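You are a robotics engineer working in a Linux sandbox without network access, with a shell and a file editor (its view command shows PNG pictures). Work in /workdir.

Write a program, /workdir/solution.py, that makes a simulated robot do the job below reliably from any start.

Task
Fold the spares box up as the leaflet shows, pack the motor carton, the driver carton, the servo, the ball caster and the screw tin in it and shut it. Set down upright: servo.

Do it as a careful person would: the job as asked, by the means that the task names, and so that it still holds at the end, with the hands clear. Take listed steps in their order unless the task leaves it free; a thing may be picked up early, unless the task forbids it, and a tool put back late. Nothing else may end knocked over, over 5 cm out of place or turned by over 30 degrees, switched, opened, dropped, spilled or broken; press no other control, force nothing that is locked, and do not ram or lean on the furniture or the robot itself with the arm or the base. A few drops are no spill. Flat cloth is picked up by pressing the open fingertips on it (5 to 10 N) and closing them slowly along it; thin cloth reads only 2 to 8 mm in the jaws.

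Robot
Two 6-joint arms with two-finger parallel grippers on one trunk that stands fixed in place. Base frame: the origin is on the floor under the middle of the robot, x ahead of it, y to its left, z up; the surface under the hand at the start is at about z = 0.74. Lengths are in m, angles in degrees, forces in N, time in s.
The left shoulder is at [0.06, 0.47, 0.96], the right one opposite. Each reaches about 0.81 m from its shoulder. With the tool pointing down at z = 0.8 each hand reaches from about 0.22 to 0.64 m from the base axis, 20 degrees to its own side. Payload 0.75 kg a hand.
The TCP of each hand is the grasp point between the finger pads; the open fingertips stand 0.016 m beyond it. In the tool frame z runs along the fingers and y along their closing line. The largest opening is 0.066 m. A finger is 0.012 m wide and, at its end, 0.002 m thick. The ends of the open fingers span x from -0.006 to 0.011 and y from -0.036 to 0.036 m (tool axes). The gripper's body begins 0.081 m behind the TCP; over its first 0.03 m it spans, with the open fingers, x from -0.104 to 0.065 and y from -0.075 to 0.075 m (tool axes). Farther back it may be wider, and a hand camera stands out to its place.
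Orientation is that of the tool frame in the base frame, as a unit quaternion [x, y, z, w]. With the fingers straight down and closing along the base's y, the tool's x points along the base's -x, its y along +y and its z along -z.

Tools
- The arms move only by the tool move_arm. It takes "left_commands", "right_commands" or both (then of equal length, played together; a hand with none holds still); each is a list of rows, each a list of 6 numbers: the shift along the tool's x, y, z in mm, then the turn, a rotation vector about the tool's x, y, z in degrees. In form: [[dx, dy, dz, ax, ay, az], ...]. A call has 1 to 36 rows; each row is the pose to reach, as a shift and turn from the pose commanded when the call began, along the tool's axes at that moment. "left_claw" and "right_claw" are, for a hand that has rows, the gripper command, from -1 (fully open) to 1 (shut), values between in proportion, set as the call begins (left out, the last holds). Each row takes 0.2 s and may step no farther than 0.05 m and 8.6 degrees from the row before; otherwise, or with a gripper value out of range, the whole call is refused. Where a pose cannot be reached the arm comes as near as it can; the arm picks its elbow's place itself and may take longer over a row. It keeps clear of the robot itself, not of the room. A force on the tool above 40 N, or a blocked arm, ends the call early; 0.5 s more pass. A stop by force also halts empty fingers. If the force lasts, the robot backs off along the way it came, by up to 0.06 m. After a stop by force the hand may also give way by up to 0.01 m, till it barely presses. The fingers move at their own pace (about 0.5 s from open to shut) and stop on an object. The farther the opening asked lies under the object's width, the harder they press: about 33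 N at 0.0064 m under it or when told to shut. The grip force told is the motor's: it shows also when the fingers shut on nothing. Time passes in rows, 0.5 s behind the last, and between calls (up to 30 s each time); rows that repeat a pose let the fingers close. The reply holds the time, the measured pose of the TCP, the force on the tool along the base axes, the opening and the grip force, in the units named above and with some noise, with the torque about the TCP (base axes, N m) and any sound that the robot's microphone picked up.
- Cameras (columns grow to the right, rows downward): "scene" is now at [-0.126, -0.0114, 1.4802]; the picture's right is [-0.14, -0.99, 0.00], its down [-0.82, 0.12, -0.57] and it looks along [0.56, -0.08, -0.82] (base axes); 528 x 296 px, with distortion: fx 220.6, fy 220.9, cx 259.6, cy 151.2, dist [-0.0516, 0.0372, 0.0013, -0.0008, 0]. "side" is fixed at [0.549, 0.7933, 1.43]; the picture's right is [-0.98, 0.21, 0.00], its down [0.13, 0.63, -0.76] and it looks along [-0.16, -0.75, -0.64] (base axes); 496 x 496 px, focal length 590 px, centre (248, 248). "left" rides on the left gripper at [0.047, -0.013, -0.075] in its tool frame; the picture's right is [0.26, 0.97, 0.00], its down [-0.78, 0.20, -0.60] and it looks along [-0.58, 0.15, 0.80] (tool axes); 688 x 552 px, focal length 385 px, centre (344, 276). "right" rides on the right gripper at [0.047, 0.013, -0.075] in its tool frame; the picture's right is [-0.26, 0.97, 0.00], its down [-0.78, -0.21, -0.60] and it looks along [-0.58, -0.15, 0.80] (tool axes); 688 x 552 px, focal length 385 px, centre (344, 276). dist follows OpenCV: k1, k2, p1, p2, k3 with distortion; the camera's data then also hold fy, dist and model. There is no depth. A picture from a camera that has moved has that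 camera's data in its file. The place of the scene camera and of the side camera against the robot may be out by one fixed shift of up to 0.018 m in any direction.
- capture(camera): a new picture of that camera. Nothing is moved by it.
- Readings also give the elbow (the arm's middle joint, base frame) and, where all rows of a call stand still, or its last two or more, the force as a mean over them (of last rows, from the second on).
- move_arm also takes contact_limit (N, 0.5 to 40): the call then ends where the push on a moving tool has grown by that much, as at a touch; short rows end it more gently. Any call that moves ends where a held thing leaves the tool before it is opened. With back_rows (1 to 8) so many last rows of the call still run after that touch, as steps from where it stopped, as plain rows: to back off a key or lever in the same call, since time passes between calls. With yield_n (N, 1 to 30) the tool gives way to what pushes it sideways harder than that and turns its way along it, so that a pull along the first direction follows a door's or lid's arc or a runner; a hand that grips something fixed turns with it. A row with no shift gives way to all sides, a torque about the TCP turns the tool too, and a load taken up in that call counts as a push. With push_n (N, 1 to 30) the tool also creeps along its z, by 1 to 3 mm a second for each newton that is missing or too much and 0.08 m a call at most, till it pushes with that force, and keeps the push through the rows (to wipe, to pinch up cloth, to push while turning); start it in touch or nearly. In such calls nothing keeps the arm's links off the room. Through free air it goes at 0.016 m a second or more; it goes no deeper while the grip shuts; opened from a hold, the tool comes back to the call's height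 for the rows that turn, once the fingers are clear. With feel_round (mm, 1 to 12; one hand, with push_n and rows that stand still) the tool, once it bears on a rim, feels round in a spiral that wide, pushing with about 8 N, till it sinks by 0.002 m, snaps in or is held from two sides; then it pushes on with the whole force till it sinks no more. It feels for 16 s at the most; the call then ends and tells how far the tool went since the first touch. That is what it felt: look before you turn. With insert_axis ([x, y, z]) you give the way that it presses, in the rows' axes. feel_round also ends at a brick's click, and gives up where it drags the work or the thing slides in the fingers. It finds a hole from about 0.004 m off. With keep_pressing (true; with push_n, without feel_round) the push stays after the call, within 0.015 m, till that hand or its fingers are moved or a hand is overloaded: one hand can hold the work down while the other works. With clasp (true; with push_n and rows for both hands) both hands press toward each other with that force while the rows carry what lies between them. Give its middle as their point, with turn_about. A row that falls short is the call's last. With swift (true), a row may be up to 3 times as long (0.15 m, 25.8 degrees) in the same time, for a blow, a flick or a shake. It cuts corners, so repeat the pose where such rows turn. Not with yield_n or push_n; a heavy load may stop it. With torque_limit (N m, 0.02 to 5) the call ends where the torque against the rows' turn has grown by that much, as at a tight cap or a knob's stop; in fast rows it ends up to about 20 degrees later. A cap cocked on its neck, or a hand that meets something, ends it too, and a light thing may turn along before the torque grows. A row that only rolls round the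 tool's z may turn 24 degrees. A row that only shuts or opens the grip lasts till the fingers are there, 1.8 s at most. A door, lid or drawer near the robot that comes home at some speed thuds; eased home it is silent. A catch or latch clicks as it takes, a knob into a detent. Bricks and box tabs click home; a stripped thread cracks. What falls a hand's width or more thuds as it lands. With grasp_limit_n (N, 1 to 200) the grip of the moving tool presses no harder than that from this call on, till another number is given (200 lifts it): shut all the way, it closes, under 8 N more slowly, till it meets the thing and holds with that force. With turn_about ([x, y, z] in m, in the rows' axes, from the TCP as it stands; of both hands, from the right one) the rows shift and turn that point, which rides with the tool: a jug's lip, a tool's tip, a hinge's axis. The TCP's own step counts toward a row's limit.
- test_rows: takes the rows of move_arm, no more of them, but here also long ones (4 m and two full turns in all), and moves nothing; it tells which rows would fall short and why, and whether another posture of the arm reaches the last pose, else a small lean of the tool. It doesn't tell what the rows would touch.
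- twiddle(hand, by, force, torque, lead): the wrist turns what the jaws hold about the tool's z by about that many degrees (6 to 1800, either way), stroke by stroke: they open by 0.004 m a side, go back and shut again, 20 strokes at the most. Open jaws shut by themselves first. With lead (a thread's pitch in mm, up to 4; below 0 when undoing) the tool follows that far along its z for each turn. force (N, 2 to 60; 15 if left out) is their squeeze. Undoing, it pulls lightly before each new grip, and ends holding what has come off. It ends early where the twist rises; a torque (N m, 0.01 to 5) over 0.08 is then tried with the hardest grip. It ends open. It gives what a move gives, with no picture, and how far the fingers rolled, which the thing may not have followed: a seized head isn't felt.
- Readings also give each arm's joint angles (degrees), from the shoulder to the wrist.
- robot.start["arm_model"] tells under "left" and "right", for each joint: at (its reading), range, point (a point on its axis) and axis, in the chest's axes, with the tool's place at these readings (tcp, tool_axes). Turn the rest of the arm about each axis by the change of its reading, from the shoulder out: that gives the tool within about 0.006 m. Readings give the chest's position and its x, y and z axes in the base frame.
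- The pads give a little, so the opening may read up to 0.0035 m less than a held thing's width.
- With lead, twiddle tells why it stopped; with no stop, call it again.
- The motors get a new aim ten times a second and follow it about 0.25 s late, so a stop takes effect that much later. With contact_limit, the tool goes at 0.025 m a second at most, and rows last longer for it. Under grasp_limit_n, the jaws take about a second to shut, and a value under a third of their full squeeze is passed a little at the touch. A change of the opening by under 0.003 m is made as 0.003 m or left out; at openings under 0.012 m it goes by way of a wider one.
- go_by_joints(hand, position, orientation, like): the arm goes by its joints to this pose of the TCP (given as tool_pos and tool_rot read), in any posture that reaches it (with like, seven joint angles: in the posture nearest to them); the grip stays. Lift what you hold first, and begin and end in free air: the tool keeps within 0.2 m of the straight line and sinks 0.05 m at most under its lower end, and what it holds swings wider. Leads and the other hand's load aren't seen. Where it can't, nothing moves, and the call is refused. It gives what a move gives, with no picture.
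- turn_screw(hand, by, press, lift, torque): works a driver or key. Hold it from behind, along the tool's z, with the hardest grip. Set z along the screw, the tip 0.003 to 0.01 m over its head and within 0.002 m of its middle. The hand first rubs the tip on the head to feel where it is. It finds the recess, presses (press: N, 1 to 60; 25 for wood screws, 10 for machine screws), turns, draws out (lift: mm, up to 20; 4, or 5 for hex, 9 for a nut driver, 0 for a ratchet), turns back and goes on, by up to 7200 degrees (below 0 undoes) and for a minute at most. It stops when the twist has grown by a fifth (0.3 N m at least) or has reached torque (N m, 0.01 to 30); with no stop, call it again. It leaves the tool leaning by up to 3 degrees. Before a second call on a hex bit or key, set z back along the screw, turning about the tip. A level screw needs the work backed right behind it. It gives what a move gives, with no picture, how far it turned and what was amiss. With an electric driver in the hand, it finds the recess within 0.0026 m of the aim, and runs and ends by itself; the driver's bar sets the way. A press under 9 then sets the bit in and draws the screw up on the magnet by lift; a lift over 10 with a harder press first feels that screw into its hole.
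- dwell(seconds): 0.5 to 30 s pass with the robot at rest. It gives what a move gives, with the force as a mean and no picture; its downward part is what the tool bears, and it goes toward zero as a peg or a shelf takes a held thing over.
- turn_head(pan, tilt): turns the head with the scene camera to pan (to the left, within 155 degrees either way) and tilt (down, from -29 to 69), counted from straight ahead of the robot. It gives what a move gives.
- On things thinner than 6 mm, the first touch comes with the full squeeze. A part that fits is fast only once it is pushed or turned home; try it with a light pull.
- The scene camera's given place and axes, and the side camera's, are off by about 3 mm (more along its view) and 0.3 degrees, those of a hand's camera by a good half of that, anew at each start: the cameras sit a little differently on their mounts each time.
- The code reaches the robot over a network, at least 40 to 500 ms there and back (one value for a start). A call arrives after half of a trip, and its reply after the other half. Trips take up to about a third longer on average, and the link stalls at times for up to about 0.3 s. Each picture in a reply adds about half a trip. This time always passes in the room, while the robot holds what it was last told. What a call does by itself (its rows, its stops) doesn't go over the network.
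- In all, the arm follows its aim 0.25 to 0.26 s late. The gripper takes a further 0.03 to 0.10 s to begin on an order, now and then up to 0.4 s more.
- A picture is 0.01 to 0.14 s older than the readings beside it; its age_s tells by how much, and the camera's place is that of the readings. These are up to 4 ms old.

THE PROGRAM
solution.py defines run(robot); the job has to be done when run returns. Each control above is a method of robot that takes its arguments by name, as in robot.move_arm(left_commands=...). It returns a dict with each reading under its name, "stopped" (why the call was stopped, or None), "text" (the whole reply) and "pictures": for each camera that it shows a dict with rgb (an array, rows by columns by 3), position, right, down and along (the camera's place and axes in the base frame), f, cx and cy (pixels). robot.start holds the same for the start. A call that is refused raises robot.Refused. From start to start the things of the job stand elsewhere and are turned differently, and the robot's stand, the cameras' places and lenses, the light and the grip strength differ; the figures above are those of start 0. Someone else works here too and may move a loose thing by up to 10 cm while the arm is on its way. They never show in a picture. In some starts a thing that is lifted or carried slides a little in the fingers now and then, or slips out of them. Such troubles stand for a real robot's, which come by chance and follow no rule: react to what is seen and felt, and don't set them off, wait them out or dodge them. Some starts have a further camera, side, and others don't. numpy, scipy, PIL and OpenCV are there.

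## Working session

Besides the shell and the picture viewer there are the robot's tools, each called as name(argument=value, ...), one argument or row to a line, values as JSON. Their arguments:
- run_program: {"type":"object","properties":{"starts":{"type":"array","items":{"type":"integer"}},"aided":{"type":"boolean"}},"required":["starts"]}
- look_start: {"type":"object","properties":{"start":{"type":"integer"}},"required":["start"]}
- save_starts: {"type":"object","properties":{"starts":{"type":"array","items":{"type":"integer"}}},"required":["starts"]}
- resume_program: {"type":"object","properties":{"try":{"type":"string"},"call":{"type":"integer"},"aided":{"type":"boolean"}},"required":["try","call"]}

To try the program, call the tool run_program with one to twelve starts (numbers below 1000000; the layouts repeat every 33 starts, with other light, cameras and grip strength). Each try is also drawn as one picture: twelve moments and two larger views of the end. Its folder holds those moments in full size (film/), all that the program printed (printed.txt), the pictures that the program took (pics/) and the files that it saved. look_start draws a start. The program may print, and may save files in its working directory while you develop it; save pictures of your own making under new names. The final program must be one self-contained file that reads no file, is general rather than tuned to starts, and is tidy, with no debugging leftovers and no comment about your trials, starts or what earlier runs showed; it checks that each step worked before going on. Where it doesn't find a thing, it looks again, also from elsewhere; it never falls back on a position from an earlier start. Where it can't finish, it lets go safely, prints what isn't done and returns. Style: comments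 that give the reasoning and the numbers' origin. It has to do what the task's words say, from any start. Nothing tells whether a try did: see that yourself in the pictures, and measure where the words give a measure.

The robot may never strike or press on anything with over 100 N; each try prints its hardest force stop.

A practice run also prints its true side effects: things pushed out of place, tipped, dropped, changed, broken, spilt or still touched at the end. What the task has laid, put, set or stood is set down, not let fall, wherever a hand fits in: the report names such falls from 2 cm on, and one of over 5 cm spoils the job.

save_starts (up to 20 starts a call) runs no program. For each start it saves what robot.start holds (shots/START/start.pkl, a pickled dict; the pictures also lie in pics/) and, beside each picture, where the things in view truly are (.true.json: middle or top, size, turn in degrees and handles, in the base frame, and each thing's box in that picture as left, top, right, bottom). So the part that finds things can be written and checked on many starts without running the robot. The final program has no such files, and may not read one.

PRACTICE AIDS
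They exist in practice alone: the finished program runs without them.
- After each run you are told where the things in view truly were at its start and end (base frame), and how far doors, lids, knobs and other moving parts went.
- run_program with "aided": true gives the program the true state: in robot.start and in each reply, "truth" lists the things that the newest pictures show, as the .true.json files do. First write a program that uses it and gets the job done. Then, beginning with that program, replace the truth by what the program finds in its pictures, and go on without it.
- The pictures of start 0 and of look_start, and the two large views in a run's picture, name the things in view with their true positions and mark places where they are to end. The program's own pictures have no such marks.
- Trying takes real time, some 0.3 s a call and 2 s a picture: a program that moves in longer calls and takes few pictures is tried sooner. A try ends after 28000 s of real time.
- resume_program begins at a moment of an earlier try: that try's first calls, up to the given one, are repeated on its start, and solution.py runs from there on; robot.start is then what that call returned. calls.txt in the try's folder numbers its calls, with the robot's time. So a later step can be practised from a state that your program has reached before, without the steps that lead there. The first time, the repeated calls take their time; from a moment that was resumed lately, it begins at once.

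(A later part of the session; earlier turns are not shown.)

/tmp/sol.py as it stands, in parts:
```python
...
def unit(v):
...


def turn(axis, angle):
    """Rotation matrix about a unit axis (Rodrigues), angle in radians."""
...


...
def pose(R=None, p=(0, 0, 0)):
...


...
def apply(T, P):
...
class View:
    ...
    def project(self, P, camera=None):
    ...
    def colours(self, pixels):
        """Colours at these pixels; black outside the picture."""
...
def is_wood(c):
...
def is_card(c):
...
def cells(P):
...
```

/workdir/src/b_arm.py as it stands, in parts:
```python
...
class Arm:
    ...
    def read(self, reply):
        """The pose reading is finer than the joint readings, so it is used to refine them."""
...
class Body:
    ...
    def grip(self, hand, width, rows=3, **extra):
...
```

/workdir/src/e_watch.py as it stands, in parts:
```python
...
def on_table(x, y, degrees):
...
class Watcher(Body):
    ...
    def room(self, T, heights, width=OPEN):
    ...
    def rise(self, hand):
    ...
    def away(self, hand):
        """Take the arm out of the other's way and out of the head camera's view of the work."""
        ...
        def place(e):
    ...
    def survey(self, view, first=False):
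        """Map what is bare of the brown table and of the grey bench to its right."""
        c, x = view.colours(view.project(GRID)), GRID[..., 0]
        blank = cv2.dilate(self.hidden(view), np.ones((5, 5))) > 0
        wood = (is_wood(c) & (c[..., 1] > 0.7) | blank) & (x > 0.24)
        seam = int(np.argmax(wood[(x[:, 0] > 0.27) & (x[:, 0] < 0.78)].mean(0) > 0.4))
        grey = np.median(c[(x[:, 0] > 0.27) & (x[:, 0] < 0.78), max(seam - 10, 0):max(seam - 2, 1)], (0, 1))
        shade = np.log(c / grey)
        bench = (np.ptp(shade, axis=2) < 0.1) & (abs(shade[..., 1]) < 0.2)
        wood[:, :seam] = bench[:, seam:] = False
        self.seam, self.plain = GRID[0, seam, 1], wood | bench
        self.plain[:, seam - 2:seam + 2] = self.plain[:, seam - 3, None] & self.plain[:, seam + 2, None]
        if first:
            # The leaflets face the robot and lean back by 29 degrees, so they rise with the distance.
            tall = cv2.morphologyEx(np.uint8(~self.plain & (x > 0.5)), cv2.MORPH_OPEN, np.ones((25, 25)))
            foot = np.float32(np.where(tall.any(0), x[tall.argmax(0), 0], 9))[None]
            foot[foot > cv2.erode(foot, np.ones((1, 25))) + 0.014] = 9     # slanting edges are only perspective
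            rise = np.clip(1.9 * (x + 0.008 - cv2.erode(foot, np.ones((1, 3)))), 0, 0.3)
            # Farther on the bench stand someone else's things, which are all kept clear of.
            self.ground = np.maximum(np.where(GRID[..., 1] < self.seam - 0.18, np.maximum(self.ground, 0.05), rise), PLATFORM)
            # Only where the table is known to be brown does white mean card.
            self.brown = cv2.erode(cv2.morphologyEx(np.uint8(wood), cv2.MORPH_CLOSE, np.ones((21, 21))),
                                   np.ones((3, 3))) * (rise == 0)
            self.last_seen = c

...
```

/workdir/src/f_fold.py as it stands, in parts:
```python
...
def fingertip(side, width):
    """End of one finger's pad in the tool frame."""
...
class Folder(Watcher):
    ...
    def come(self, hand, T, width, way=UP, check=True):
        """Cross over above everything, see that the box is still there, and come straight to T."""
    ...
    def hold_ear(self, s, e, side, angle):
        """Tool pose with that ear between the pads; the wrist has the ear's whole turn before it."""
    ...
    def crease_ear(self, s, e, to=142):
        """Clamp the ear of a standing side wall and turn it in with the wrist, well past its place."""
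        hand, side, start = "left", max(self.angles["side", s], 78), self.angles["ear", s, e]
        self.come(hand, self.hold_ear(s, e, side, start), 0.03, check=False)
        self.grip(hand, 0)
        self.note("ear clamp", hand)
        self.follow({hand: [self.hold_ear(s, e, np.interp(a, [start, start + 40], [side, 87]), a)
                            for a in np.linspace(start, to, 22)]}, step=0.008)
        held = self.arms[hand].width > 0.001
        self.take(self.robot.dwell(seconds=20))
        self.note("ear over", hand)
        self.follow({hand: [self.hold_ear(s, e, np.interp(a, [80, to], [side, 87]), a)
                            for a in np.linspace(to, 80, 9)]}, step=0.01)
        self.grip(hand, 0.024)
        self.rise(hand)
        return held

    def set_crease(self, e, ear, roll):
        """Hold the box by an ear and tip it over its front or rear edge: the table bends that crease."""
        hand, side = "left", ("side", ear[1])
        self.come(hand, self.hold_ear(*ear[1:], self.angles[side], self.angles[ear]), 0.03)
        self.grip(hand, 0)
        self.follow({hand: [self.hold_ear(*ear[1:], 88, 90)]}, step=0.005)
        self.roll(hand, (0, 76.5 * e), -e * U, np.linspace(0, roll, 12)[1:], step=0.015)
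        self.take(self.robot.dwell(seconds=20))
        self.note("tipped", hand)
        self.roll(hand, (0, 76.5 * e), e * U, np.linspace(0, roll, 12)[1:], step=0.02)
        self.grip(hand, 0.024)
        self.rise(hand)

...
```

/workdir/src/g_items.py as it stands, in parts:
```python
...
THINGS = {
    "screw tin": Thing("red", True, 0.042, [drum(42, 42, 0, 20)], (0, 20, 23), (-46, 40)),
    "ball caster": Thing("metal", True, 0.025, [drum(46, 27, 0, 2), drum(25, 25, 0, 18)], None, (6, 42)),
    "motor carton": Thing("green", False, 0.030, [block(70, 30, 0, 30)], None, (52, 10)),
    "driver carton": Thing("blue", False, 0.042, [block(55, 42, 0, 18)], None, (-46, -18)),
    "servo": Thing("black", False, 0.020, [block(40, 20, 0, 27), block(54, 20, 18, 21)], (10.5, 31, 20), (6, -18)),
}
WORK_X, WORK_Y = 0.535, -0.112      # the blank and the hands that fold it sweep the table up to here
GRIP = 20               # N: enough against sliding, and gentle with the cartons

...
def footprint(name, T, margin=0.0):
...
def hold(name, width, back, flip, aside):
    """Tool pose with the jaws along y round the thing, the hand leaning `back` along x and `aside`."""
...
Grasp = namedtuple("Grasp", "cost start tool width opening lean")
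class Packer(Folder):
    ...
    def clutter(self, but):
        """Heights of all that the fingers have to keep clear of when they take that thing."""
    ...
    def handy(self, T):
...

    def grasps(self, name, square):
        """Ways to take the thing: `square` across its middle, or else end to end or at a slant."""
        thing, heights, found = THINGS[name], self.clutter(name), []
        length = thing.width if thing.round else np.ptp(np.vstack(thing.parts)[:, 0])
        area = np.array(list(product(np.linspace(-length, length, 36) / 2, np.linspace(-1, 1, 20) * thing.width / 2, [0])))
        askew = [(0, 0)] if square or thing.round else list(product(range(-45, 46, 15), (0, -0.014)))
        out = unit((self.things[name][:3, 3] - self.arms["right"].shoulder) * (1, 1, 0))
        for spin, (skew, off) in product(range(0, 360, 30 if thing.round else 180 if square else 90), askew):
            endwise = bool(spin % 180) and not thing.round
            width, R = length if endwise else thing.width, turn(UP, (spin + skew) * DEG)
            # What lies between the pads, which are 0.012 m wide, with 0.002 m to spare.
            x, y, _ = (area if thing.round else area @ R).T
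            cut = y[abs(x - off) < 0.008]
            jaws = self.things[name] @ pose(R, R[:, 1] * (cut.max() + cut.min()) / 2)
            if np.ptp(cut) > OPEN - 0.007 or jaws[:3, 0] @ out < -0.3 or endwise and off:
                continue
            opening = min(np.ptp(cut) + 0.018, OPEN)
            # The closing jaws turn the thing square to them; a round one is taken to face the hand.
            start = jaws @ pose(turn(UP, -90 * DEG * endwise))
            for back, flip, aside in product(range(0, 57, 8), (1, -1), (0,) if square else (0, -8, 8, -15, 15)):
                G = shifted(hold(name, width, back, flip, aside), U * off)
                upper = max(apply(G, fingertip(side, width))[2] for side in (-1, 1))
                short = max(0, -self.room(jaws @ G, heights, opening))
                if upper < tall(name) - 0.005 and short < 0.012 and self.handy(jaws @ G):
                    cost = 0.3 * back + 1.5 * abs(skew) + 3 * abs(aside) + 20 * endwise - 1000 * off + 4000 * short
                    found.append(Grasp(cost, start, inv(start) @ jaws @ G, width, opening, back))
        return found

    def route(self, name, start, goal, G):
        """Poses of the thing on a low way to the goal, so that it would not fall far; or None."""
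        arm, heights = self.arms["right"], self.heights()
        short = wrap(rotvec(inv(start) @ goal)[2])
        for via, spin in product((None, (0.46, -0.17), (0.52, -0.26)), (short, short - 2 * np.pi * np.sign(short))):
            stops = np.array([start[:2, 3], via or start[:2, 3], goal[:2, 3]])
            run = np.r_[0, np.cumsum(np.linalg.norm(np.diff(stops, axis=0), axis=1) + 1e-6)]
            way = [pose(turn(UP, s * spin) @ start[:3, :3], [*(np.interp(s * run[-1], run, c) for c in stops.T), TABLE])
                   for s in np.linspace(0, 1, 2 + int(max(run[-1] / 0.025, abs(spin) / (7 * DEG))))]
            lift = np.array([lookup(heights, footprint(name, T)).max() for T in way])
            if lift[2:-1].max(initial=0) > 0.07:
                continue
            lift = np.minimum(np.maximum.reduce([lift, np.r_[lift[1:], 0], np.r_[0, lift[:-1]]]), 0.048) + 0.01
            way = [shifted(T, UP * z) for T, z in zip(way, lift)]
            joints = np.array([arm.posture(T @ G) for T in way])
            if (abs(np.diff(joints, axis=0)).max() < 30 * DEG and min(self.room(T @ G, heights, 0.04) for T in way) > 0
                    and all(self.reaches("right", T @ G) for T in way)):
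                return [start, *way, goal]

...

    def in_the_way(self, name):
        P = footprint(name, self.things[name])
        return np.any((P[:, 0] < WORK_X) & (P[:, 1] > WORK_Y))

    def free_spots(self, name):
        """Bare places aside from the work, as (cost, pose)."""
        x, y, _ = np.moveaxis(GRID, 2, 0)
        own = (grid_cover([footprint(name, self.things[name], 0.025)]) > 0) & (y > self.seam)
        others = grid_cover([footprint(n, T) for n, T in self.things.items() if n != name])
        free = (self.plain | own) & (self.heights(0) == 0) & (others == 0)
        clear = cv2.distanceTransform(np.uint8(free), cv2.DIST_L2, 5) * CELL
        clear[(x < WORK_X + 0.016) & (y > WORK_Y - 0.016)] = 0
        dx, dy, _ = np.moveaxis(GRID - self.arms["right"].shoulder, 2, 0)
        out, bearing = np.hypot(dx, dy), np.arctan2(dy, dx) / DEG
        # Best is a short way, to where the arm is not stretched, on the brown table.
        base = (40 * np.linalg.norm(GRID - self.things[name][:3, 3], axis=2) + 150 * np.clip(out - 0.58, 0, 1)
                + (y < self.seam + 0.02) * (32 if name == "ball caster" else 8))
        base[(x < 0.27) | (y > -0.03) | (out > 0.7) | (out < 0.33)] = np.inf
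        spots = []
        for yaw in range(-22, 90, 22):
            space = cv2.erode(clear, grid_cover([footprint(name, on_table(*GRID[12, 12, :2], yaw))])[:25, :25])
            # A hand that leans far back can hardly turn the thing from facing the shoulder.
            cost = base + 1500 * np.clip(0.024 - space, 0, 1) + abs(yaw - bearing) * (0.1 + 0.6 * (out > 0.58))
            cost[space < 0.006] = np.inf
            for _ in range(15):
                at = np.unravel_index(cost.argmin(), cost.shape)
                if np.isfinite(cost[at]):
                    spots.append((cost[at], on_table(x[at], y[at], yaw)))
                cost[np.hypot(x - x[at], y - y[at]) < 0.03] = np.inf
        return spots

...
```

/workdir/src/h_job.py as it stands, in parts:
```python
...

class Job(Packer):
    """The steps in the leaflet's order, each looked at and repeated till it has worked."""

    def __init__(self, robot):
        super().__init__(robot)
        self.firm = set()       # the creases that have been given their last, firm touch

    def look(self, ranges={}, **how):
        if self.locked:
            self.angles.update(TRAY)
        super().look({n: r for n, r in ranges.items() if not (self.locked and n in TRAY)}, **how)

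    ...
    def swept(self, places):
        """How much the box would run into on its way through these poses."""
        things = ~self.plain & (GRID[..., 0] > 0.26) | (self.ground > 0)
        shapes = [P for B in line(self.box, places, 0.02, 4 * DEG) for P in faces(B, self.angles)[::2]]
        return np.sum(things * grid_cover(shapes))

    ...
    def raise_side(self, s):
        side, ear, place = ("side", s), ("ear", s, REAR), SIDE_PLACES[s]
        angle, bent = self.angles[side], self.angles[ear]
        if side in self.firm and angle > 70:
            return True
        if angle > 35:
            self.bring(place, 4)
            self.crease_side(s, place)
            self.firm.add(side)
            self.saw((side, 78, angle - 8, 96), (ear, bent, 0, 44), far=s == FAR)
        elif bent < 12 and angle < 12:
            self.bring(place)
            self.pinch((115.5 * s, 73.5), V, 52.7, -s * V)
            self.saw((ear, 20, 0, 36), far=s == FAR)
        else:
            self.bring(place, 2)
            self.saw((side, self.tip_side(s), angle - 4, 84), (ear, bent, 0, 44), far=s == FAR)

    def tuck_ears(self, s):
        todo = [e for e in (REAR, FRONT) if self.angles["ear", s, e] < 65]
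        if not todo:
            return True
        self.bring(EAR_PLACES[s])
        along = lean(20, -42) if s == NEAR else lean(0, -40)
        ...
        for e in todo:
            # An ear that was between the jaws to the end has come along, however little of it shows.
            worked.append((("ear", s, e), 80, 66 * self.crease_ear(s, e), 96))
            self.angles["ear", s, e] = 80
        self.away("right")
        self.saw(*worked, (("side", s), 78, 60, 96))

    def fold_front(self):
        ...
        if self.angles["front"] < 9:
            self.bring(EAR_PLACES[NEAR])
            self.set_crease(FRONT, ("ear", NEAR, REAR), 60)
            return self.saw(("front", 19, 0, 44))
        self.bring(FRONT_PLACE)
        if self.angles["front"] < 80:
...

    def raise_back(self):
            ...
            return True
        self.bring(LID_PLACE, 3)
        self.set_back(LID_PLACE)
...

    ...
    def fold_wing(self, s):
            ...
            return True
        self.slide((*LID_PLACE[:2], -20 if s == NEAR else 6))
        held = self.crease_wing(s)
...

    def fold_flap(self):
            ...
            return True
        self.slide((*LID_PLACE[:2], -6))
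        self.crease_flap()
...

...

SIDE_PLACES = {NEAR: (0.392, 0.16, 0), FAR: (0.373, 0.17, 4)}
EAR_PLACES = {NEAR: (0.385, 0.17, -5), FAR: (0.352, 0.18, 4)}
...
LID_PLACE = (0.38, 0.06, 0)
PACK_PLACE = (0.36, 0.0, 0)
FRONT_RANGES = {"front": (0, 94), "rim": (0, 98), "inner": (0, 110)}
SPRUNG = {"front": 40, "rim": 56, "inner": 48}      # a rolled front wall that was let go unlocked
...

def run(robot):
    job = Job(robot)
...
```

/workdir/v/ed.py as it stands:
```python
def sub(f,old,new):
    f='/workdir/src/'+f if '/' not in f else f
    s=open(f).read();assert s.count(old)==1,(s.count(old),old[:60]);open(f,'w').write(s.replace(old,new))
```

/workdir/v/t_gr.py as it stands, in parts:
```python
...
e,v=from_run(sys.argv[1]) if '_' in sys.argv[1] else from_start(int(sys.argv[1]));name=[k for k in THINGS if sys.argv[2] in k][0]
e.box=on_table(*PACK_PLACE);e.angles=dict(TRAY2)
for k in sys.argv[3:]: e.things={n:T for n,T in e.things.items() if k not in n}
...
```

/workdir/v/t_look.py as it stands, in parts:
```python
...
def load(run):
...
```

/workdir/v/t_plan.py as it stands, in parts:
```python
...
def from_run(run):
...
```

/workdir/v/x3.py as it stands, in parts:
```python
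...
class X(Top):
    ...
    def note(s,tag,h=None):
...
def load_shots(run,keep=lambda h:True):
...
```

View /workdir/runs/062_start131/film.png

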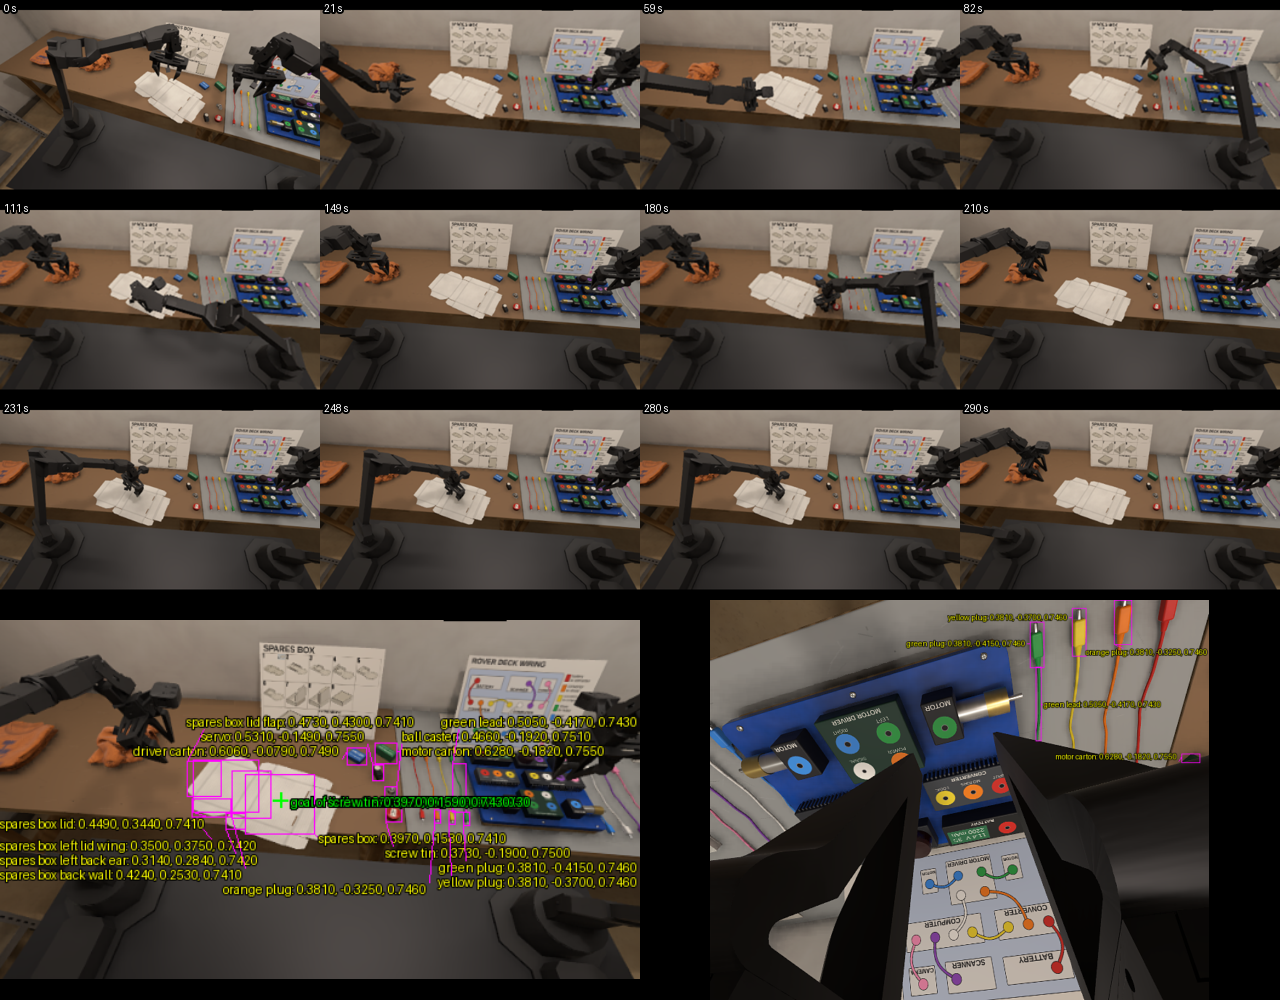

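```bash
cd /workdir/v; cat > t_edge.py <<'EOF'
from t_plan import *
for n in range(33):
    T={}
    px=[];lf=None
    for f in glob.glob('/workdir/shots/%d/pics/*true.json'%n):
        for t in json.load(open(f))['things']:
            if t['name']=='red lead': px=t['centre'][:2]
            if t['name']=='leaflet': lf=(t['centre'][:2],t['yaw'])
            if t['name']=='spares box': b=(t['centre'][:2],t['yaw'])
    print(n,px,lf,b)
EOF
python t_edge.py
cat > t_edge2.py <<'EOF'
from t_plan import *
for run in sys.argv[1:]:
    e,v=from_run(run);c=v.colours(v.project(GRID));j=int(cells(np.array([0,e.seam,0]))[0])
    bench=e.plain[:,j-40:j-3].mean(1);wood=(is_wood(c)&(c[...,1]>0.7))[:,j+3:j+200].mean(1)
    print(run,'bench edge %.3f wood edge %.3f'%(GRID[np.argmax(bench>0.3),0,0],GRID[np.argmax(wood>0.3),0,0]),'foot %.3f'%GRID[np.argmax(e.ground[40:,j+30:].max(1)>0)+40,0,0])
EOF
python t_edge2.py $(cd ../runs; ls -d 062* 058*)
```

```text
0 [0.455, -0.282] None ([0.387, 0.093], -21.0)
1 [0.455, -0.382] None ([0.421, 0.02], -11.0)
2 [0.455, -0.282] None ([0.472, 0.051], 7.0)
3 [] None ([0.398, 0.08], 22.0)
4 [] None ([0.455, 0.121], -3.0)
5 [] None ([0.438, 0.201], -5.0)
6 [0.455, -0.282] None ([0.413, 0.133], 13.0)
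7 [] None ([0.404, 0.131], -7.0)
8 [] None ([0.459, 0.132], -3.0)
9 [0.455, -0.182] None ([0.405, 0.204], -1.0)
10 [0.455, -0.282] None ([0.433, 0.094], 27.0)
11 [0.455, -0.182] None ([0.389, 0.207], 28.0)
12 [0.455, -0.282] None ([0.467, 0.108], 6.0)
13 [0.455, -0.282] None ([0.447, 0.121], -12.0)
14 [] None ([0.445, 0.058], -1.0)
15 [] None ([0.398, 0.004], 11.0)
16 [0.405, -0.332] None ([0.384, 0.081], -4.0)
17 [] None ([0.392, 0.031], -25.0)
18 [] None ([0.361, 0.179], -15.0)
19 [0.405, -0.232] None ([0.426, 0.165], 8.0)
20 [0.455, -0.282] None ([0.472, 0.04], -3.0)
21 [0.405, -0.232] None ([0.366, 0.163], -14.0)
22 [] None ([0.424, 0.088], 15.0)
23 [0.405, -0.232] None ([0.367, 0.147], -21.0)
24 [0.405, -0.282] None ([0.39, 0.084], 20.0)
25 [0.455, -0.332] None ([0.391, 0.063], -27.0)
26 [0.455, -0.282] None ([0.434, 0.098], 0.0)
27 [0.455, -0.282] None ([0.473, 0.14], -6.0)
28 [] None ([0.441, 0.067], 1.0)
29 [] None ([0.437, 0.299], 24.0)
30 [0.455, -0.382] None ([0.416, -0.039], 6.0)
31 [] None ([0.383, 0.235], 16.0)
32 [] None ([0.447, 0.084], -22.0)
058_start100 bench edge 0.250 wood edge 0.246 foot 0.494
058_start101 bench edge 0.250 wood edge 0.246 foot 0.494
058_start102 bench edge 0.258 wood edge 0.250 foot 0.494
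058_start103 bench edge 0.254 wood edge 0.250 foot 0.494
058_start104 bench edge 0.254 wood edge 0.250 foot 0.634
058_start105 bench edge 0.250 wood edge 0.246 foot 0.494
058_start106 bench edge 0.254 wood edge 0.254 foot 0.606
058_start107 bench edge 0.258 wood edge 0.254 foot 0.610
058_start108 bench edge 0.254 wood edge 0.254 foot 0.582
058_start109 bench edge 0.262 wood edge 0.258 foot 0.494
058_start110 bench edge 0.250 wood edge 0.246 foot 0.586
058_start99 bench edge 0.254 wood edge 0.246 foot 0.494
062_start123 bench edge 0.218 wood edge 0.226 foot 0.554
062_start124 bench edge 0.254 wood edge 0.250 foot 0.494
062_start125 bench edge 0.250 wood edge 0.250 foot 0.494
062_start126 bench edge 0.254 wood edge 0.246 foot 0.494
062_start127 bench edge 0.254 wood edge 0.250 foot 0.494
062_start128 bench edge 0.258 wood edge 0.254 foot 0.602
062_start129 bench edge 0.254 wood edge 0.250 foot 0.494
062_start130 bench edge 0.230 wood edge 0.230 foot 0.558
062_start131 bench edge 0.298 wood edge 0.294 foot 0.494
062_start151 bench edge 0.222 wood edge 0.222 foot 0.562
062_start152 bench edge 0.254 wood edge 0.250 foot 0.494
062_start153 bench edge 0.226 wood edge 0.226 foot 0.590
```

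```bash
cd /workdir; awk '$1>=165 && $1<=300' runs/062_start153/log.txt | grep -v "inspect\|find\|before\| got\| over (.*w[1-4][0-9]\| put" | cut -c1-170; awk '$1>=455 && $1<=484' runs/062_start153/log.txt | cut -c1-170
```

```text
204 look err(0.1 -0.3 -0.3)  (0.394 0.147 -8)
216 look err(-0.1 -0.0 -0.1)  (0.392 0.150 -6)
228 look err(0.2 -0.0 0.0)  (0.392 0.149 -4)
234 down [-116.9   66.1    2.9] [-117.2  131.7    0.1] (0.393 0.150 -4) 
235 shut [-117.    68.5    2.8] [-117.2  126.5    0. ] (0.393 0.151 -4) 
238 pinched (0.393 0.151 -4) tip[-117, 89, 22] F[-5, 13, 24] w53.7 nBE=49
239 # stopped in row 2 (left hand): the held thing left the tool; the commanded pose is now the measured one
246 look err(-0.5 0.2 -0.6) nBE=22/21 (0.392 0.148 -3)
253 ear grip (0.393 0.149 -3) tip[-116, 97, 5] F[-3, 2, 0] w38.3 nBE=21
255 tipped (0.395 0.148 -4) tip[-101, 97, 22] F[-14, 6, 9] w38.3 nS=54
262 look err(-0.6 0.3 -0.1) nS=28/27 nBE=20/20 (0.394 0.148 -4)
270 ear grip (0.407 0.162 4) tip[-108, 97, 4] F[2, -1, -1] w31.3 nS=31 nBE=16
272 tipped (0.416 0.167 10 t1) tip[-96, 94, 18] F[-7, 3, 9] w30.8 nS=87 front=1 back=-4 nBE=25 lid=3
273 # stopped in row 7 (left hand): the held thing left the tool; the commanded pose is now the measured one
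280 look err(-1.5 -0.1 -0.2) nS=54/52 nBE=20/21 (0.410 0.170 13)
286 clamped (0.412 0.171 13) tip[-92, 1, 3] F[1, 1, 10] w1.9 nS=90 back=0 nBE=21 lid=0
288 over (0.395 0.158 0) tip[-90, -1, 4] F[-10, 6, 13] w2.4 nS=128 nBE=1
289 held (0.395 0.158 0) tip[-89, -1, 4] F[-4, 1, 13] w2.2 nS=131
296 look err(0.2 0.5 -0.3) nS=78/78 nBE=20/9 (0.393 0.157 -0)
296 MARK 0 raise the near side wall t506
455 look err(-0.1 1.0 0.0) nS=78/66 nBE=20/10 (0.387 0.171 -5)
463 ear clamp (0.388 0.171 -5) tip[-84, 109, 30] F[-4, 4, -2] w0.0 front=-0 nBE=9 fS=78 fFE=79
465 ear over (0.388 0.172 -5) tip[-69, 43, 28] F[1, -1, -3] w0.0 
473 ear clamp (0.388 0.172 -5) tip[-98, -110, 27] F[-2, 6, 0] w1.9 nS=77
475 ear over (0.388 0.172 -5) tip[-70, -44, 28] F[1, -1, -1] w1.9 nS=87 nFE=142
484 look err(-0.3 0.6 -0.3) nS=78/78 nFE=80/80 nBE=80/9 (0.386 0.170 -5)
484 MARK 3 turn the near ears in t892
```

```bash
cd /workdir/v; python show.py 062_start152:734 062_start152:738 062_start152:762; python - <<'EOF'
from t_plan import *
for run in ('062_start152','059_start119'):
    e,v=from_run(run)
    j=int(cells(np.array([0,-.1,0]))[0]);print(GRID[np.argmax(e.ground[40:,j]>0)+40,0,0],GRID[0,np.argmax(e.ground[160,90:]>0)+90,1])
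EOF
```

```text
0.6220000000000006 -0.1659999999999997
0.6220000000000006 -0.1739999999999997
```

View /workdir/pics/t.png

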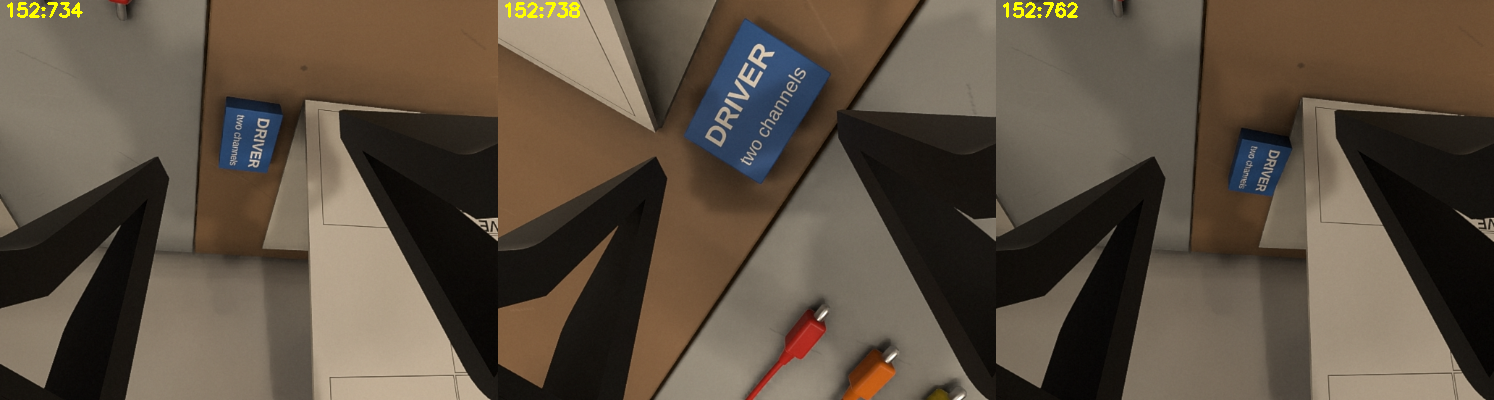

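```bash
cd /workdir/v; cat > e.py <<'EOF'
from ed import sub
sub('e_watch.py','''            tall = cv2.morphologyEx(np.uint8(~self.plain & (x > 0.5)), cv2.MORPH_OPEN, np.ones((25, 25)))
''','''            white = cv2.morphologyEx(np.uint8(is_card(c) & ~self.plain & (x > 0.5)), cv2.MORPH_CLOSE, np.ones((5, 1)))
            tall = cv2.morphologyEx(white, cv2.MORPH_OPEN, np.ones((25, 25)))
''')
EOF
python e.py; cat > t_leaf.py <<'EOF'
from t_plan import *
tiles=[]
def one(run):
    e,v=from_run(run);L=[s['things']['leaflet'] for s in load_shots(run,lambda h:h['n']<100 and 'leaflet' in h['things'])]
    j0=int(cells(np.array([0,e.seam-.17,0]))[0]);g=e.ground[40:,j0:]>0;c=v.colours(v.project(GRID))
    cols=np.nonzero(g[:150].any(0))[0];o=run[-3:]
    if len(cols): o+=' y %.3f..%.3f foot %.3f/%.3f'%(*GRID[0,j0+cols[[0,-1]],1],*(GRID[40+np.argmax(g[:,k]),0,0] for k in cols[[0,-1]]))
    if L:
        T=e.gauge@on_table(*L[0]['centre'][:2],L[0]['yaw']+90);o+=' true '+str(apply(T,[[-.085,-.21,0],[-.085,.21,0]])[:,:2].round(3).tolist())
    im=np.uint8(np.clip(c[...,::-1]*(70,95,125),0,255));im[e.ground>0,2]=255
    return o,im[100:,40:][::-1,::-1]
from multiprocessing import Pool
for o,im in Pool(2).map(one,sys.argv[1:]): print(o);tiles.append(im)
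tiles+=[tiles[0]*0]*(-len(tiles)%5)
cv2.imwrite('/workdir/pics/t.png',np.vstack([np.hstack(tiles[i:i+5]) for i in range(0,len(tiles),5)]))
EOF
python t_leaf.py $(cd ../runs; ls -d 058* 059* 062*)
```

```text
100 y -0.158..0.274 foot 0.618/0.610 true [[0.626, -0.152], [0.621, 0.268]]
101 y -0.110..0.322 foot 0.642/0.642 true [[0.647, -0.106], [0.641, 0.314]]
102 y -0.078..0.354 foot 0.622/0.638 true [[0.63, -0.073], [0.641, 0.347]]
103 y -0.118..0.314 foot 0.610/0.614 true [[0.613, -0.114], [0.626, 0.306]]
104 y -0.046..0.386 foot 0.642/0.646 true [[0.653, -0.041], [0.649, 0.379]]
105 y -0.102..0.334 foot 0.650/0.622 true [[0.66, -0.096], [0.616, 0.321]]
106 y -0.010..0.422 foot 0.610/0.622 true [[0.619, -0.006], [0.625, 0.414]]
107 y -0.010..0.414 foot 0.614/0.658 true [[0.618, -0.006], [0.671, 0.411]]
108 y 0.082..0.514 foot 0.590/0.594 true [[0.606, 0.083], [0.596, 0.503]]
109 y -0.022..0.406 foot 0.622/0.638 true [[0.632, -0.019], [0.643, 0.401]]
110 y 0.066..0.494 foot 0.614/0.594 true [[0.63, 0.063], [0.601, 0.482]]
t99 y 0.002..0.434 foot 0.634/0.610 true [[0.647, 0.004], [0.597, 0.421]]
111 y -0.066..0.366 foot 0.650/0.638 true [[0.655, -0.06], [0.639, 0.36]]
112 y -0.042..0.394 foot 0.622/0.638 true [[0.633, -0.038], [0.631, 0.382]]
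113 y -0.078..0.350 foot 0.646/0.610 true [[0.66, -0.073], [0.613, 0.344]]
114 y -0.282..0.746 foot 0.790/0.786 true [[0.586, -0.109], [0.571, 0.31]]
115 y -0.142..0.746 foot 0.610/0.790 true [[0.619, -0.139], [0.598, 0.28]]
116 y -0.174..0.262 foot 0.606/0.622 true [[0.623, -0.167], [0.617, 0.253]]
117 y 0.030..0.746 foot 0.558/0.790 true [[0.558, 0.035], [0.58, 0.455]]
118 y -0.186..0.746 foot 0.786/0.790 true [[0.602, 0.003], [0.576, 0.422]]
119 y -0.162..0.274 foot 0.642/0.634
120 y -0.118..0.746 foot 0.610/0.790 true [[0.616, -0.112], [0.606, 0.308]]
121 y -0.106..0.322 foot 0.622/0.610 true [[0.636, -0.105], [0.622, 0.315]]
122 y -0.054..0.374 foot 0.590/0.602
123 y -0.074..0.358 foot 0.582/0.562 true [[0.594, -0.073], [0.565, 0.346]]
124 y -0.114..0.318 foot 0.642/0.642 true [[0.65, -0.107], [0.642, 0.313]]
125 y -0.026..0.406 foot 0.650/0.602 true [[0.664, -0.02], [0.589, 0.394]]
126 y -0.074..0.362 foot 0.638/0.638
127 y -0.074..0.358 foot 0.642/0.594 true [[0.649, -0.066], [0.594, 0.351]]
128 y 0.086..0.514 foot 0.622/0.610
129 y -0.078..0.354 foot 0.578/0.590 true [[0.571, -0.072], [0.603, 0.346]]
130 y 0.066..0.494 foot 0.558/0.582 true [[0.568, 0.068], [0.591, 0.487]]
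131 y -0.150..0.282 foot 0.698/0.702
151 y 0.006..0.746 foot 0.590/0.786 true [[0.608, 0.006], [0.572, 0.424]]
152 y -0.162..0.270 foot 0.638/0.618
153 y -0.190..0.746 foot 0.790/0.790 true [[0.616, -0.114], [0.607, 0.306]]
```

View /workdir/pics/t.png

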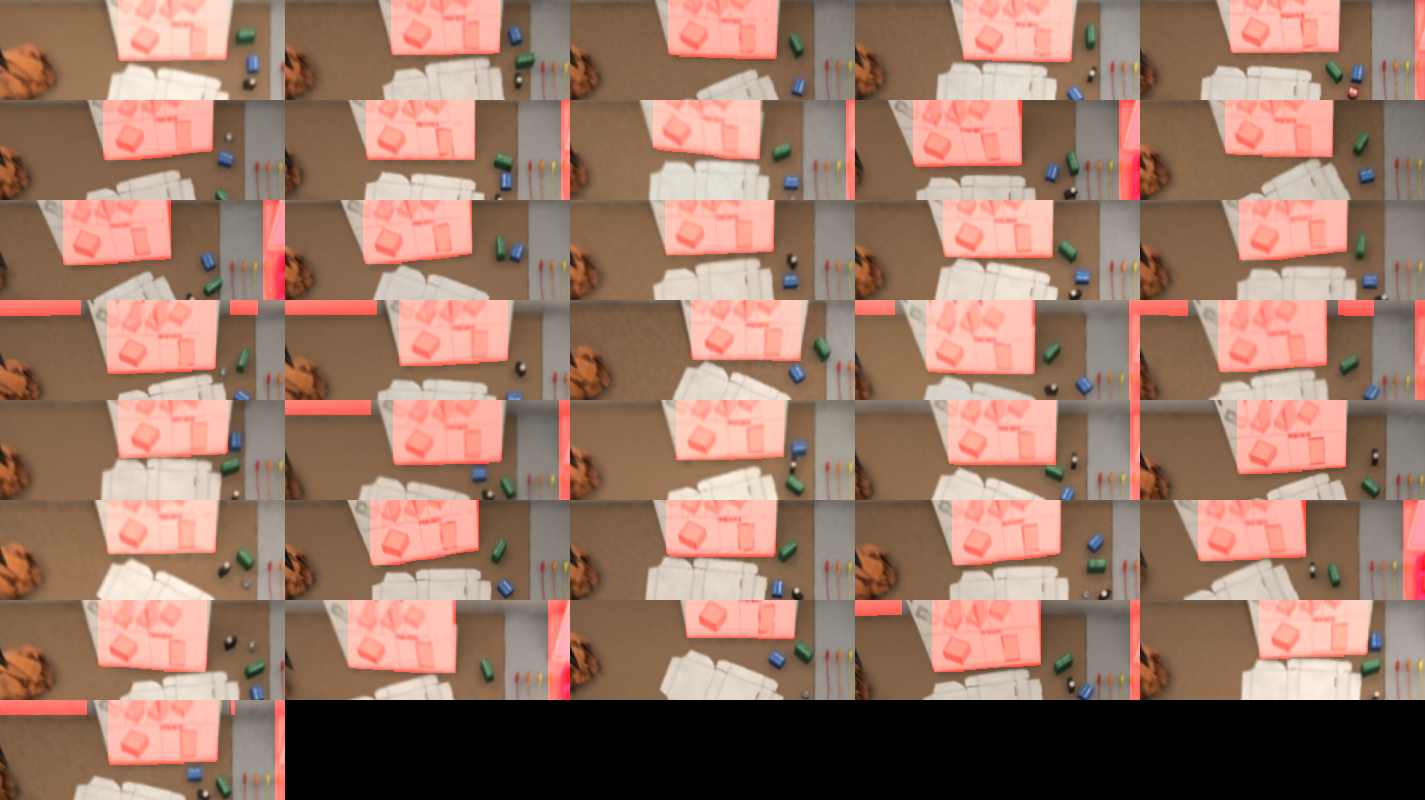

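```bash
cd /workdir/v; cat > e.py <<'EOF'
from ed import sub
sub('e_watch.py','cv2.erode(foot, np.ones((1, 3)))), 0, 0.3)','foot), 0, 0.3)')
sub('e_watch.py','''        if first:
''','''        if first:
            self.edge = x[np.argmax(wood[:, seam:].mean(1) > 0.3), 0]
''')
s=open('/workdir/src/g_items.py').read()
a=s.index('    def grasps(');b=s.index('    def route(')
s=s[:a]+'''    def grasps(self, name, square):
        """Ways to take the thing: `square` across its middle, or else in any way that will hold."""
        thing, heights, found = THINGS[name], self.clutter(name), []
        length = np.ptp(np.vstack(thing.parts)[:, 0])
        askew = [(0, 0)] if square or thing.round else list(product(range(-45, 46, 15), (0, 0.014)))
        out = unit((self.things[name][:3, 3] - self.arms["right"].shoulder) * (1, 1, 0))
        for spin, (skew, off) in product(range(0, 360, 30 if thing.round else 180 if square else 90), askew):
            endwise = bool(spin % 180) and not thing.round
            width, side = (length, thing.width) if endwise else (thing.width, length)
            slope = abs(np.tan(skew * DEG))
            least = (width + 0.01) / np.cos(skew * DEG) + 0.012 * slope       # the pads are 0.012 m wide
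            facing = self.things[name] @ pose(turn(UP, spin * DEG))
            jaws = facing @ pose(turn(UP, skew * DEG), -off * U)
            # A pad that meets a corner would flip the thing away.
            if least > OPEN + 0.003 or off + slope * width / 2 > side / 2 - 0.008 or jaws[:3, 0] @ out < -0.3:
                continue
            # The closing jaws turn the thing square to them; a round one is taken to face the hand.
            start = jaws @ pose(turn(UP, -90 * DEG * endwise), off * U)
            for back, flip, aside in product(range(0, 57, 8), (1, -1), (0,) if square else (0, -8, 8, -15, 15)):
                G = hold(name, width, back, flip, aside)
                upper = max(apply(G, fingertip(k, width))[2] for k in (-1, 1))
                # Where room is short, the jaws are opened no more than need be.
                for opening in np.minimum([least + 0.008, least], OPEN):
                    short = max(0, -self.room(jaws @ G, heights, opening))
                    if not short:
                        break
                if upper < tall(name) - 0.005 and short < 0.012 and self.handy(jaws @ G):
                    cost = (0.3 * back + 1.5 * abs(skew) + 3 * abs(aside) + 20 * endwise + 1000 * off
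                            + 4000 * short + 8 * (opening == least))
                    found.append(Grasp(cost, start, inv(start) @ jaws @ G, width, opening, back))
        return found

'''+s[b:]
open('/workdir/src/g_items.py','w').write(s)
sub('g_items.py','''WORK_X, WORK_Y = 0.535, -0.112      # the blank and the hands that fold it sweep the table up to here
''','')
sub('g_items.py','''    def in_the_way(self, name):
        P = footprint(name, self.things[name])
        return np.any((P[:, 0] < WORK_X) & (P[:, 1] > WORK_Y))
''','''    def at_work(self, P, margin=0.0):
        """Which points lie where the blank and the hands that fold it will sweep the table."""
        return (P[..., 0] < max(0.535, self.edge + 0.28) + margin) & (P[..., 1] > -0.112 - margin)

    def in_the_way(self, name):
        return self.at_work(footprint(name, self.things[name])).any()
''')
sub('g_items.py','clear[(x < WORK_X + 0.016) & (y > WORK_Y - 0.016)] = 0','clear[self.at_work(GRID, 0.016)] = 0')
sub('g_items.py','base[(x < 0.27) | (y > -0.03)','base[(y > -0.03)')
# places
s=open('/workdir/src/h_job.py').read()
a=s.index('SIDE_PLACES = {');b=s.index('FRONT_RANGES = {')
s=s[:a]+s[b:]
s=s.replace('''class Job(Packer):''','''# Where the box lies for each step so that both arms can do it: x, y and turn, and how far its
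# middle has to be from the table's near edge, for the table to bear what is pressed down.
PLACES = {("side", NEAR): (0.392, 0.16, 0, 0.135), ("side", FAR): (0.373, 0.17, 4, 0.1),
          ("ears", NEAR): (0.385, 0.17, -5, 0.1), ("ears", FAR): (0.352, 0.18, 4, 0.095),
          "front": (0.39, 0.08, 0, 0.105), "back": (0.38, 0.06, 0, 0.1), "flap": (0.38, 0.06, -6, 0.1),
          ("wing", NEAR): (0.38, 0.06, -20, 0.1), ("wing", FAR): (0.38, 0.06, 6, 0.1),
          "pack": (0.36, 0.0, 0, 0.075)}
'''+s[s.index('FRONT_RANGES = {'):s.index('def run(')]+'class Job(Packer):')
a=s.rindex('FRONT_RANGES = {');s=s[:a]+s[s.index('def run('):]
s=s.replace('''    def look(self, ranges={}, **how):''','''    def place(self, step):
        x, y, yaw, inset = PLACES[step]
        return max(x, self.edge + inset), y, yaw

    def look(self, ranges={}, **how):''')
for o,n in (('SIDE_PLACES[s]','self.place(("side", s))'),('EAR_PLACES[s]','self.place(("ears", s))'),('EAR_PLACES[NEAR]','self.place(("ears", NEAR))'),
  ('FRONT_PLACE','self.place("front")'),('(*LID_PLACE[:2], -20 if s == NEAR else 6)','self.place(("wing", s))'),('(*LID_PLACE[:2], -6)','self.place("flap")'),('LID_PLACE','self.place("back")'),('PACK_PLACE','self.place("pack")')):
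    assert o in s;s=s.replace(o,n)
s=s.replace('(GRID[..., 0] > 0.26) | (self.ground','(GRID[..., 0] > self.edge + 0.015) | (self.ground')
open('/workdir/src/h_job.py','w').write(s)
sub('h_job.py','''        todo = [e for e in (REAR, FRONT) if self.angles["ear", s, e] < 65]''','''        todo = [e for e in (REAR, FRONT) if ("ear", s, e) not in self.firm]''')
sub('h_job.py','''            # An ear that was between the jaws to the end has come along, however little of it shows.
            worked.append((("ear", s, e), 80, 66 * self.crease_ear(s, e), 96))
            self.angles["ear", s, e] = 80
''','''            # A turned ear hardly shows, so only the jaws can tell that it has come along.
            ear = "ear", s, e
            if self.crease_ear(s, e):
                self.firm.add(ear)
            worked.append((ear, 80, 66, 96) if ear in self.firm else (ear, 35, 0, 96))
            self.angles[ear] = worked[-1][1]
''')
sub('f_fold.py','''        self.come(hand, self.hold_ear(s, e, side, start), 0.03, check=False)
        self.grip(hand, 0)
        self.note("ear clamp", hand)
''','''        self.come(hand, self.hold_ear(s, e, side, start), 0.05, check=False)
        self.grip(hand, 0, rows=4)
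        self.note("ear clamp", hand)
        if self.arms[hand].width < 0.001:
            self.rise(hand)
            return False
''')
sub('f_fold.py','''self.angles[side], self.angles[ear]), 0.03)''','''self.angles[side], self.angles[ear]), 0.04)''')
EOF
python e.py; sed -i 's/e.box=on_table(\*PACK_PLACE)/e.box=on_table(*e.place("pack"))/' t_plan.py t_gr.py; sed -n 1,40p ../src/h_job.py; time python t_plan.py $(cd ../runs; ls -d 058* 059* 062*) | sed -e 's/ [a-z]*>0\b//g'
```

```text
# ---------------------------------------------------------------- the job

# Where the box lies for each step so that both arms can do it: x, y and turn, and how far its
# middle has to be from the table's near edge, for the table to bear what is pressed down.
PLACES = {("side", NEAR): (0.392, 0.16, 0, 0.135), ("side", FAR): (0.373, 0.17, 4, 0.1),
          ("ears", NEAR): (0.385, 0.17, -5, 0.1), ("ears", FAR): (0.352, 0.18, 4, 0.095),
          "front": (0.39, 0.08, 0, 0.105), "back": (0.38, 0.06, 0, 0.1), "flap": (0.38, 0.06, -6, 0.1),
          ("wing", NEAR): (0.38, 0.06, -20, 0.1), ("wing", FAR): (0.38, 0.06, 6, 0.1),
          "pack": (0.36, 0.0, 0, 0.075)}
FRONT_RANGES = {"front": (0, 94), "rim": (0, 98), "inner": (0, 110)}
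SPRUNG = {"front": 40, "rim": 56, "inner": 48}      # a rolled front wall that was let go unlocked
TRAY = {"front": 90, "rim": 82, "inner": 97, **{n: 89 for s in (NEAR, FAR) for n in (("side", s), ("ear", s, FRONT))}}


class Job(Packer):
    """The steps in the leaflet's order, each looked at and repeated till it has worked."""

    def __init__(self, robot):
        super().__init__(robot)
        self.firm = set()       # the creases that have been given their last, firm touch

    def place(self, step):
        x, y, yaw, inset = PLACES[step]
        return max(x, self.edge + inset), y, yaw

    def look(self, ranges={}, **how):
        if self.locked:
            self.angles.update(TRAY)
        super().look({n: r for n, r in ranges.items() if not (self.locked and n in TRAY)}, **how)

    def saw(self, *creases, **how):
        """Look at creases that were worked on, each given as (name, expected, lowest, highest)."""
        self.angles.update({c[0]: c[1] for c in creases})
        self.look({c[0]: c[2:] for c in creases}, **how)

    def swept(self, places):
        """How much the box would run into on its way through these poses."""
        things = ~self.plain & (GRID[..., 0] > self.edge + 0.015) | (self.ground > 0)
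100 seam-0.33 | mot(47,-19)48s-30 t15
101 seam-0.23 scr(29,-15)0 | dri(43,-21)40 t5
102 seam-0.23 ser(41,-21)0 | mot>32 t2
103 seam-0.23 bal(37,-15)0 dri(45,-17)0 | mot>32! t3
104 seam-0.17 bal(39,-15)0 scr(46,-15)0 mot(31,-18)24 dri(55,-15)8 ser(45,-20)0 | t5
105 seam-0.23 mot(43,-17)0 ser(37,-16)0 | bal>40 mot>8 dri>16 t3
106 seam-0.18 bal(29,-16)0 scr(36,-15)0 ser(42,-16)0 | mot>16 t4
107 seam-0.18 scr(35,-15)0 dri(29,-17)0 ser(51,-15)0 | mot(41,-16)35s-15a-15 t29
108 seam-0.13 bal(29,-15)0 scr(29,-21)0 dri(67,-19)32s15 ser(40,-14)0 | mot>8 dri>24 t7
109 seam-0.22 bal(31,-15)0 | mot(44,-17)40s30 t24
110 seam-0.13 bal(29,-15)0 scr(28,-21)0 mot(43,-15)0 ser(35,-14)0 | dri>16 t5
t99 seam-0.22 bal(39,-20)0 ser(45,-16)0 | mot(53,-18)40 dri>24 t4
111 seam-0.23 scr(45,-19)0 dri(53,-19)0 | ser>8 t3
112 seam-0.22 scr(31,-15)0 ser(46,-16)0 | mot>24 t3
113 seam-0.23 | mot(62,-21)32 mot>8 t3
114 seam-0.27 | t2
115 seam-0.27 | ser>8 t2
116 seam-0.27 | mot>8 t2
117 seam-0.17 bal(58,-11)8 scr(29,-15)0 ser(41,-15)0 | bal>8 mot(32,-15)49s45a8 t19
118 seam-0.17 bal(35,-15)0 scr(28,-15)0 ser(60,-25)0 | mot(37,-15)15a15 t25
119 seam-0.23 | STUCK ['driver carton'] t3
120 seam-0.17 bal(59,-15)8 scr(28,-15)0 dri(39,-16)40 ser(33,-17)0 | bal>8 t6
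121 seam-0.23 | dri(57,-21)24E ser>8 t5
122 seam-0.17 scr(35,-15)0 mot(51,-17)16 dri(42,-15)0 | ser>16 t4
123 seam-0.23 | ser>8 t2
124 seam-0.27 | t3
125 seam-0.23 scr(45,-21)0 dri(52,-17)0 | mot(57,-21)32s30 t29
126 seam-0.22 dri(55,-17)0 | mot(37,-17)28s15a15 mot>8 t17
127 seam-0.27 | dri(55,-24)24E t5
128 seam-0.13 bal(58,-11)16 scr(29,-15)0 mot(67,-19)32 dri(65,-10)40 ser(51,-14)49s15a8! | bal>16 mot>32 dri(59,-11)32 dri>16 t27
129 seam-0.33 | bal>16 ser(57,-20)24E t19
130 seam-0.13 bal(64,-11)32 scr(61,-19)8 mot(44,-15)16 dri(68,-19)32 | scr>8 bal>32 dri(62,-18)32 dri>16 ser>8 t10
131 seam-0.23 dri(55,-17)24 ser(36,-14)0 | mot>16 t3
151 seam-0.17 bal(35,-15)0 scr(29,-15)0 ser(60,-25)0 | mot(38,-15)15a15 t22
152 seam-0.23 | dri(55,-18)40! t3
153 seam-0.17 bal(39,-15)0 scr(28,-15)0 dri(58,-18)40 ser(61,-25)0 | t5
real	2m49.968s
user	5m24.331s
sys	0m1.069s
```

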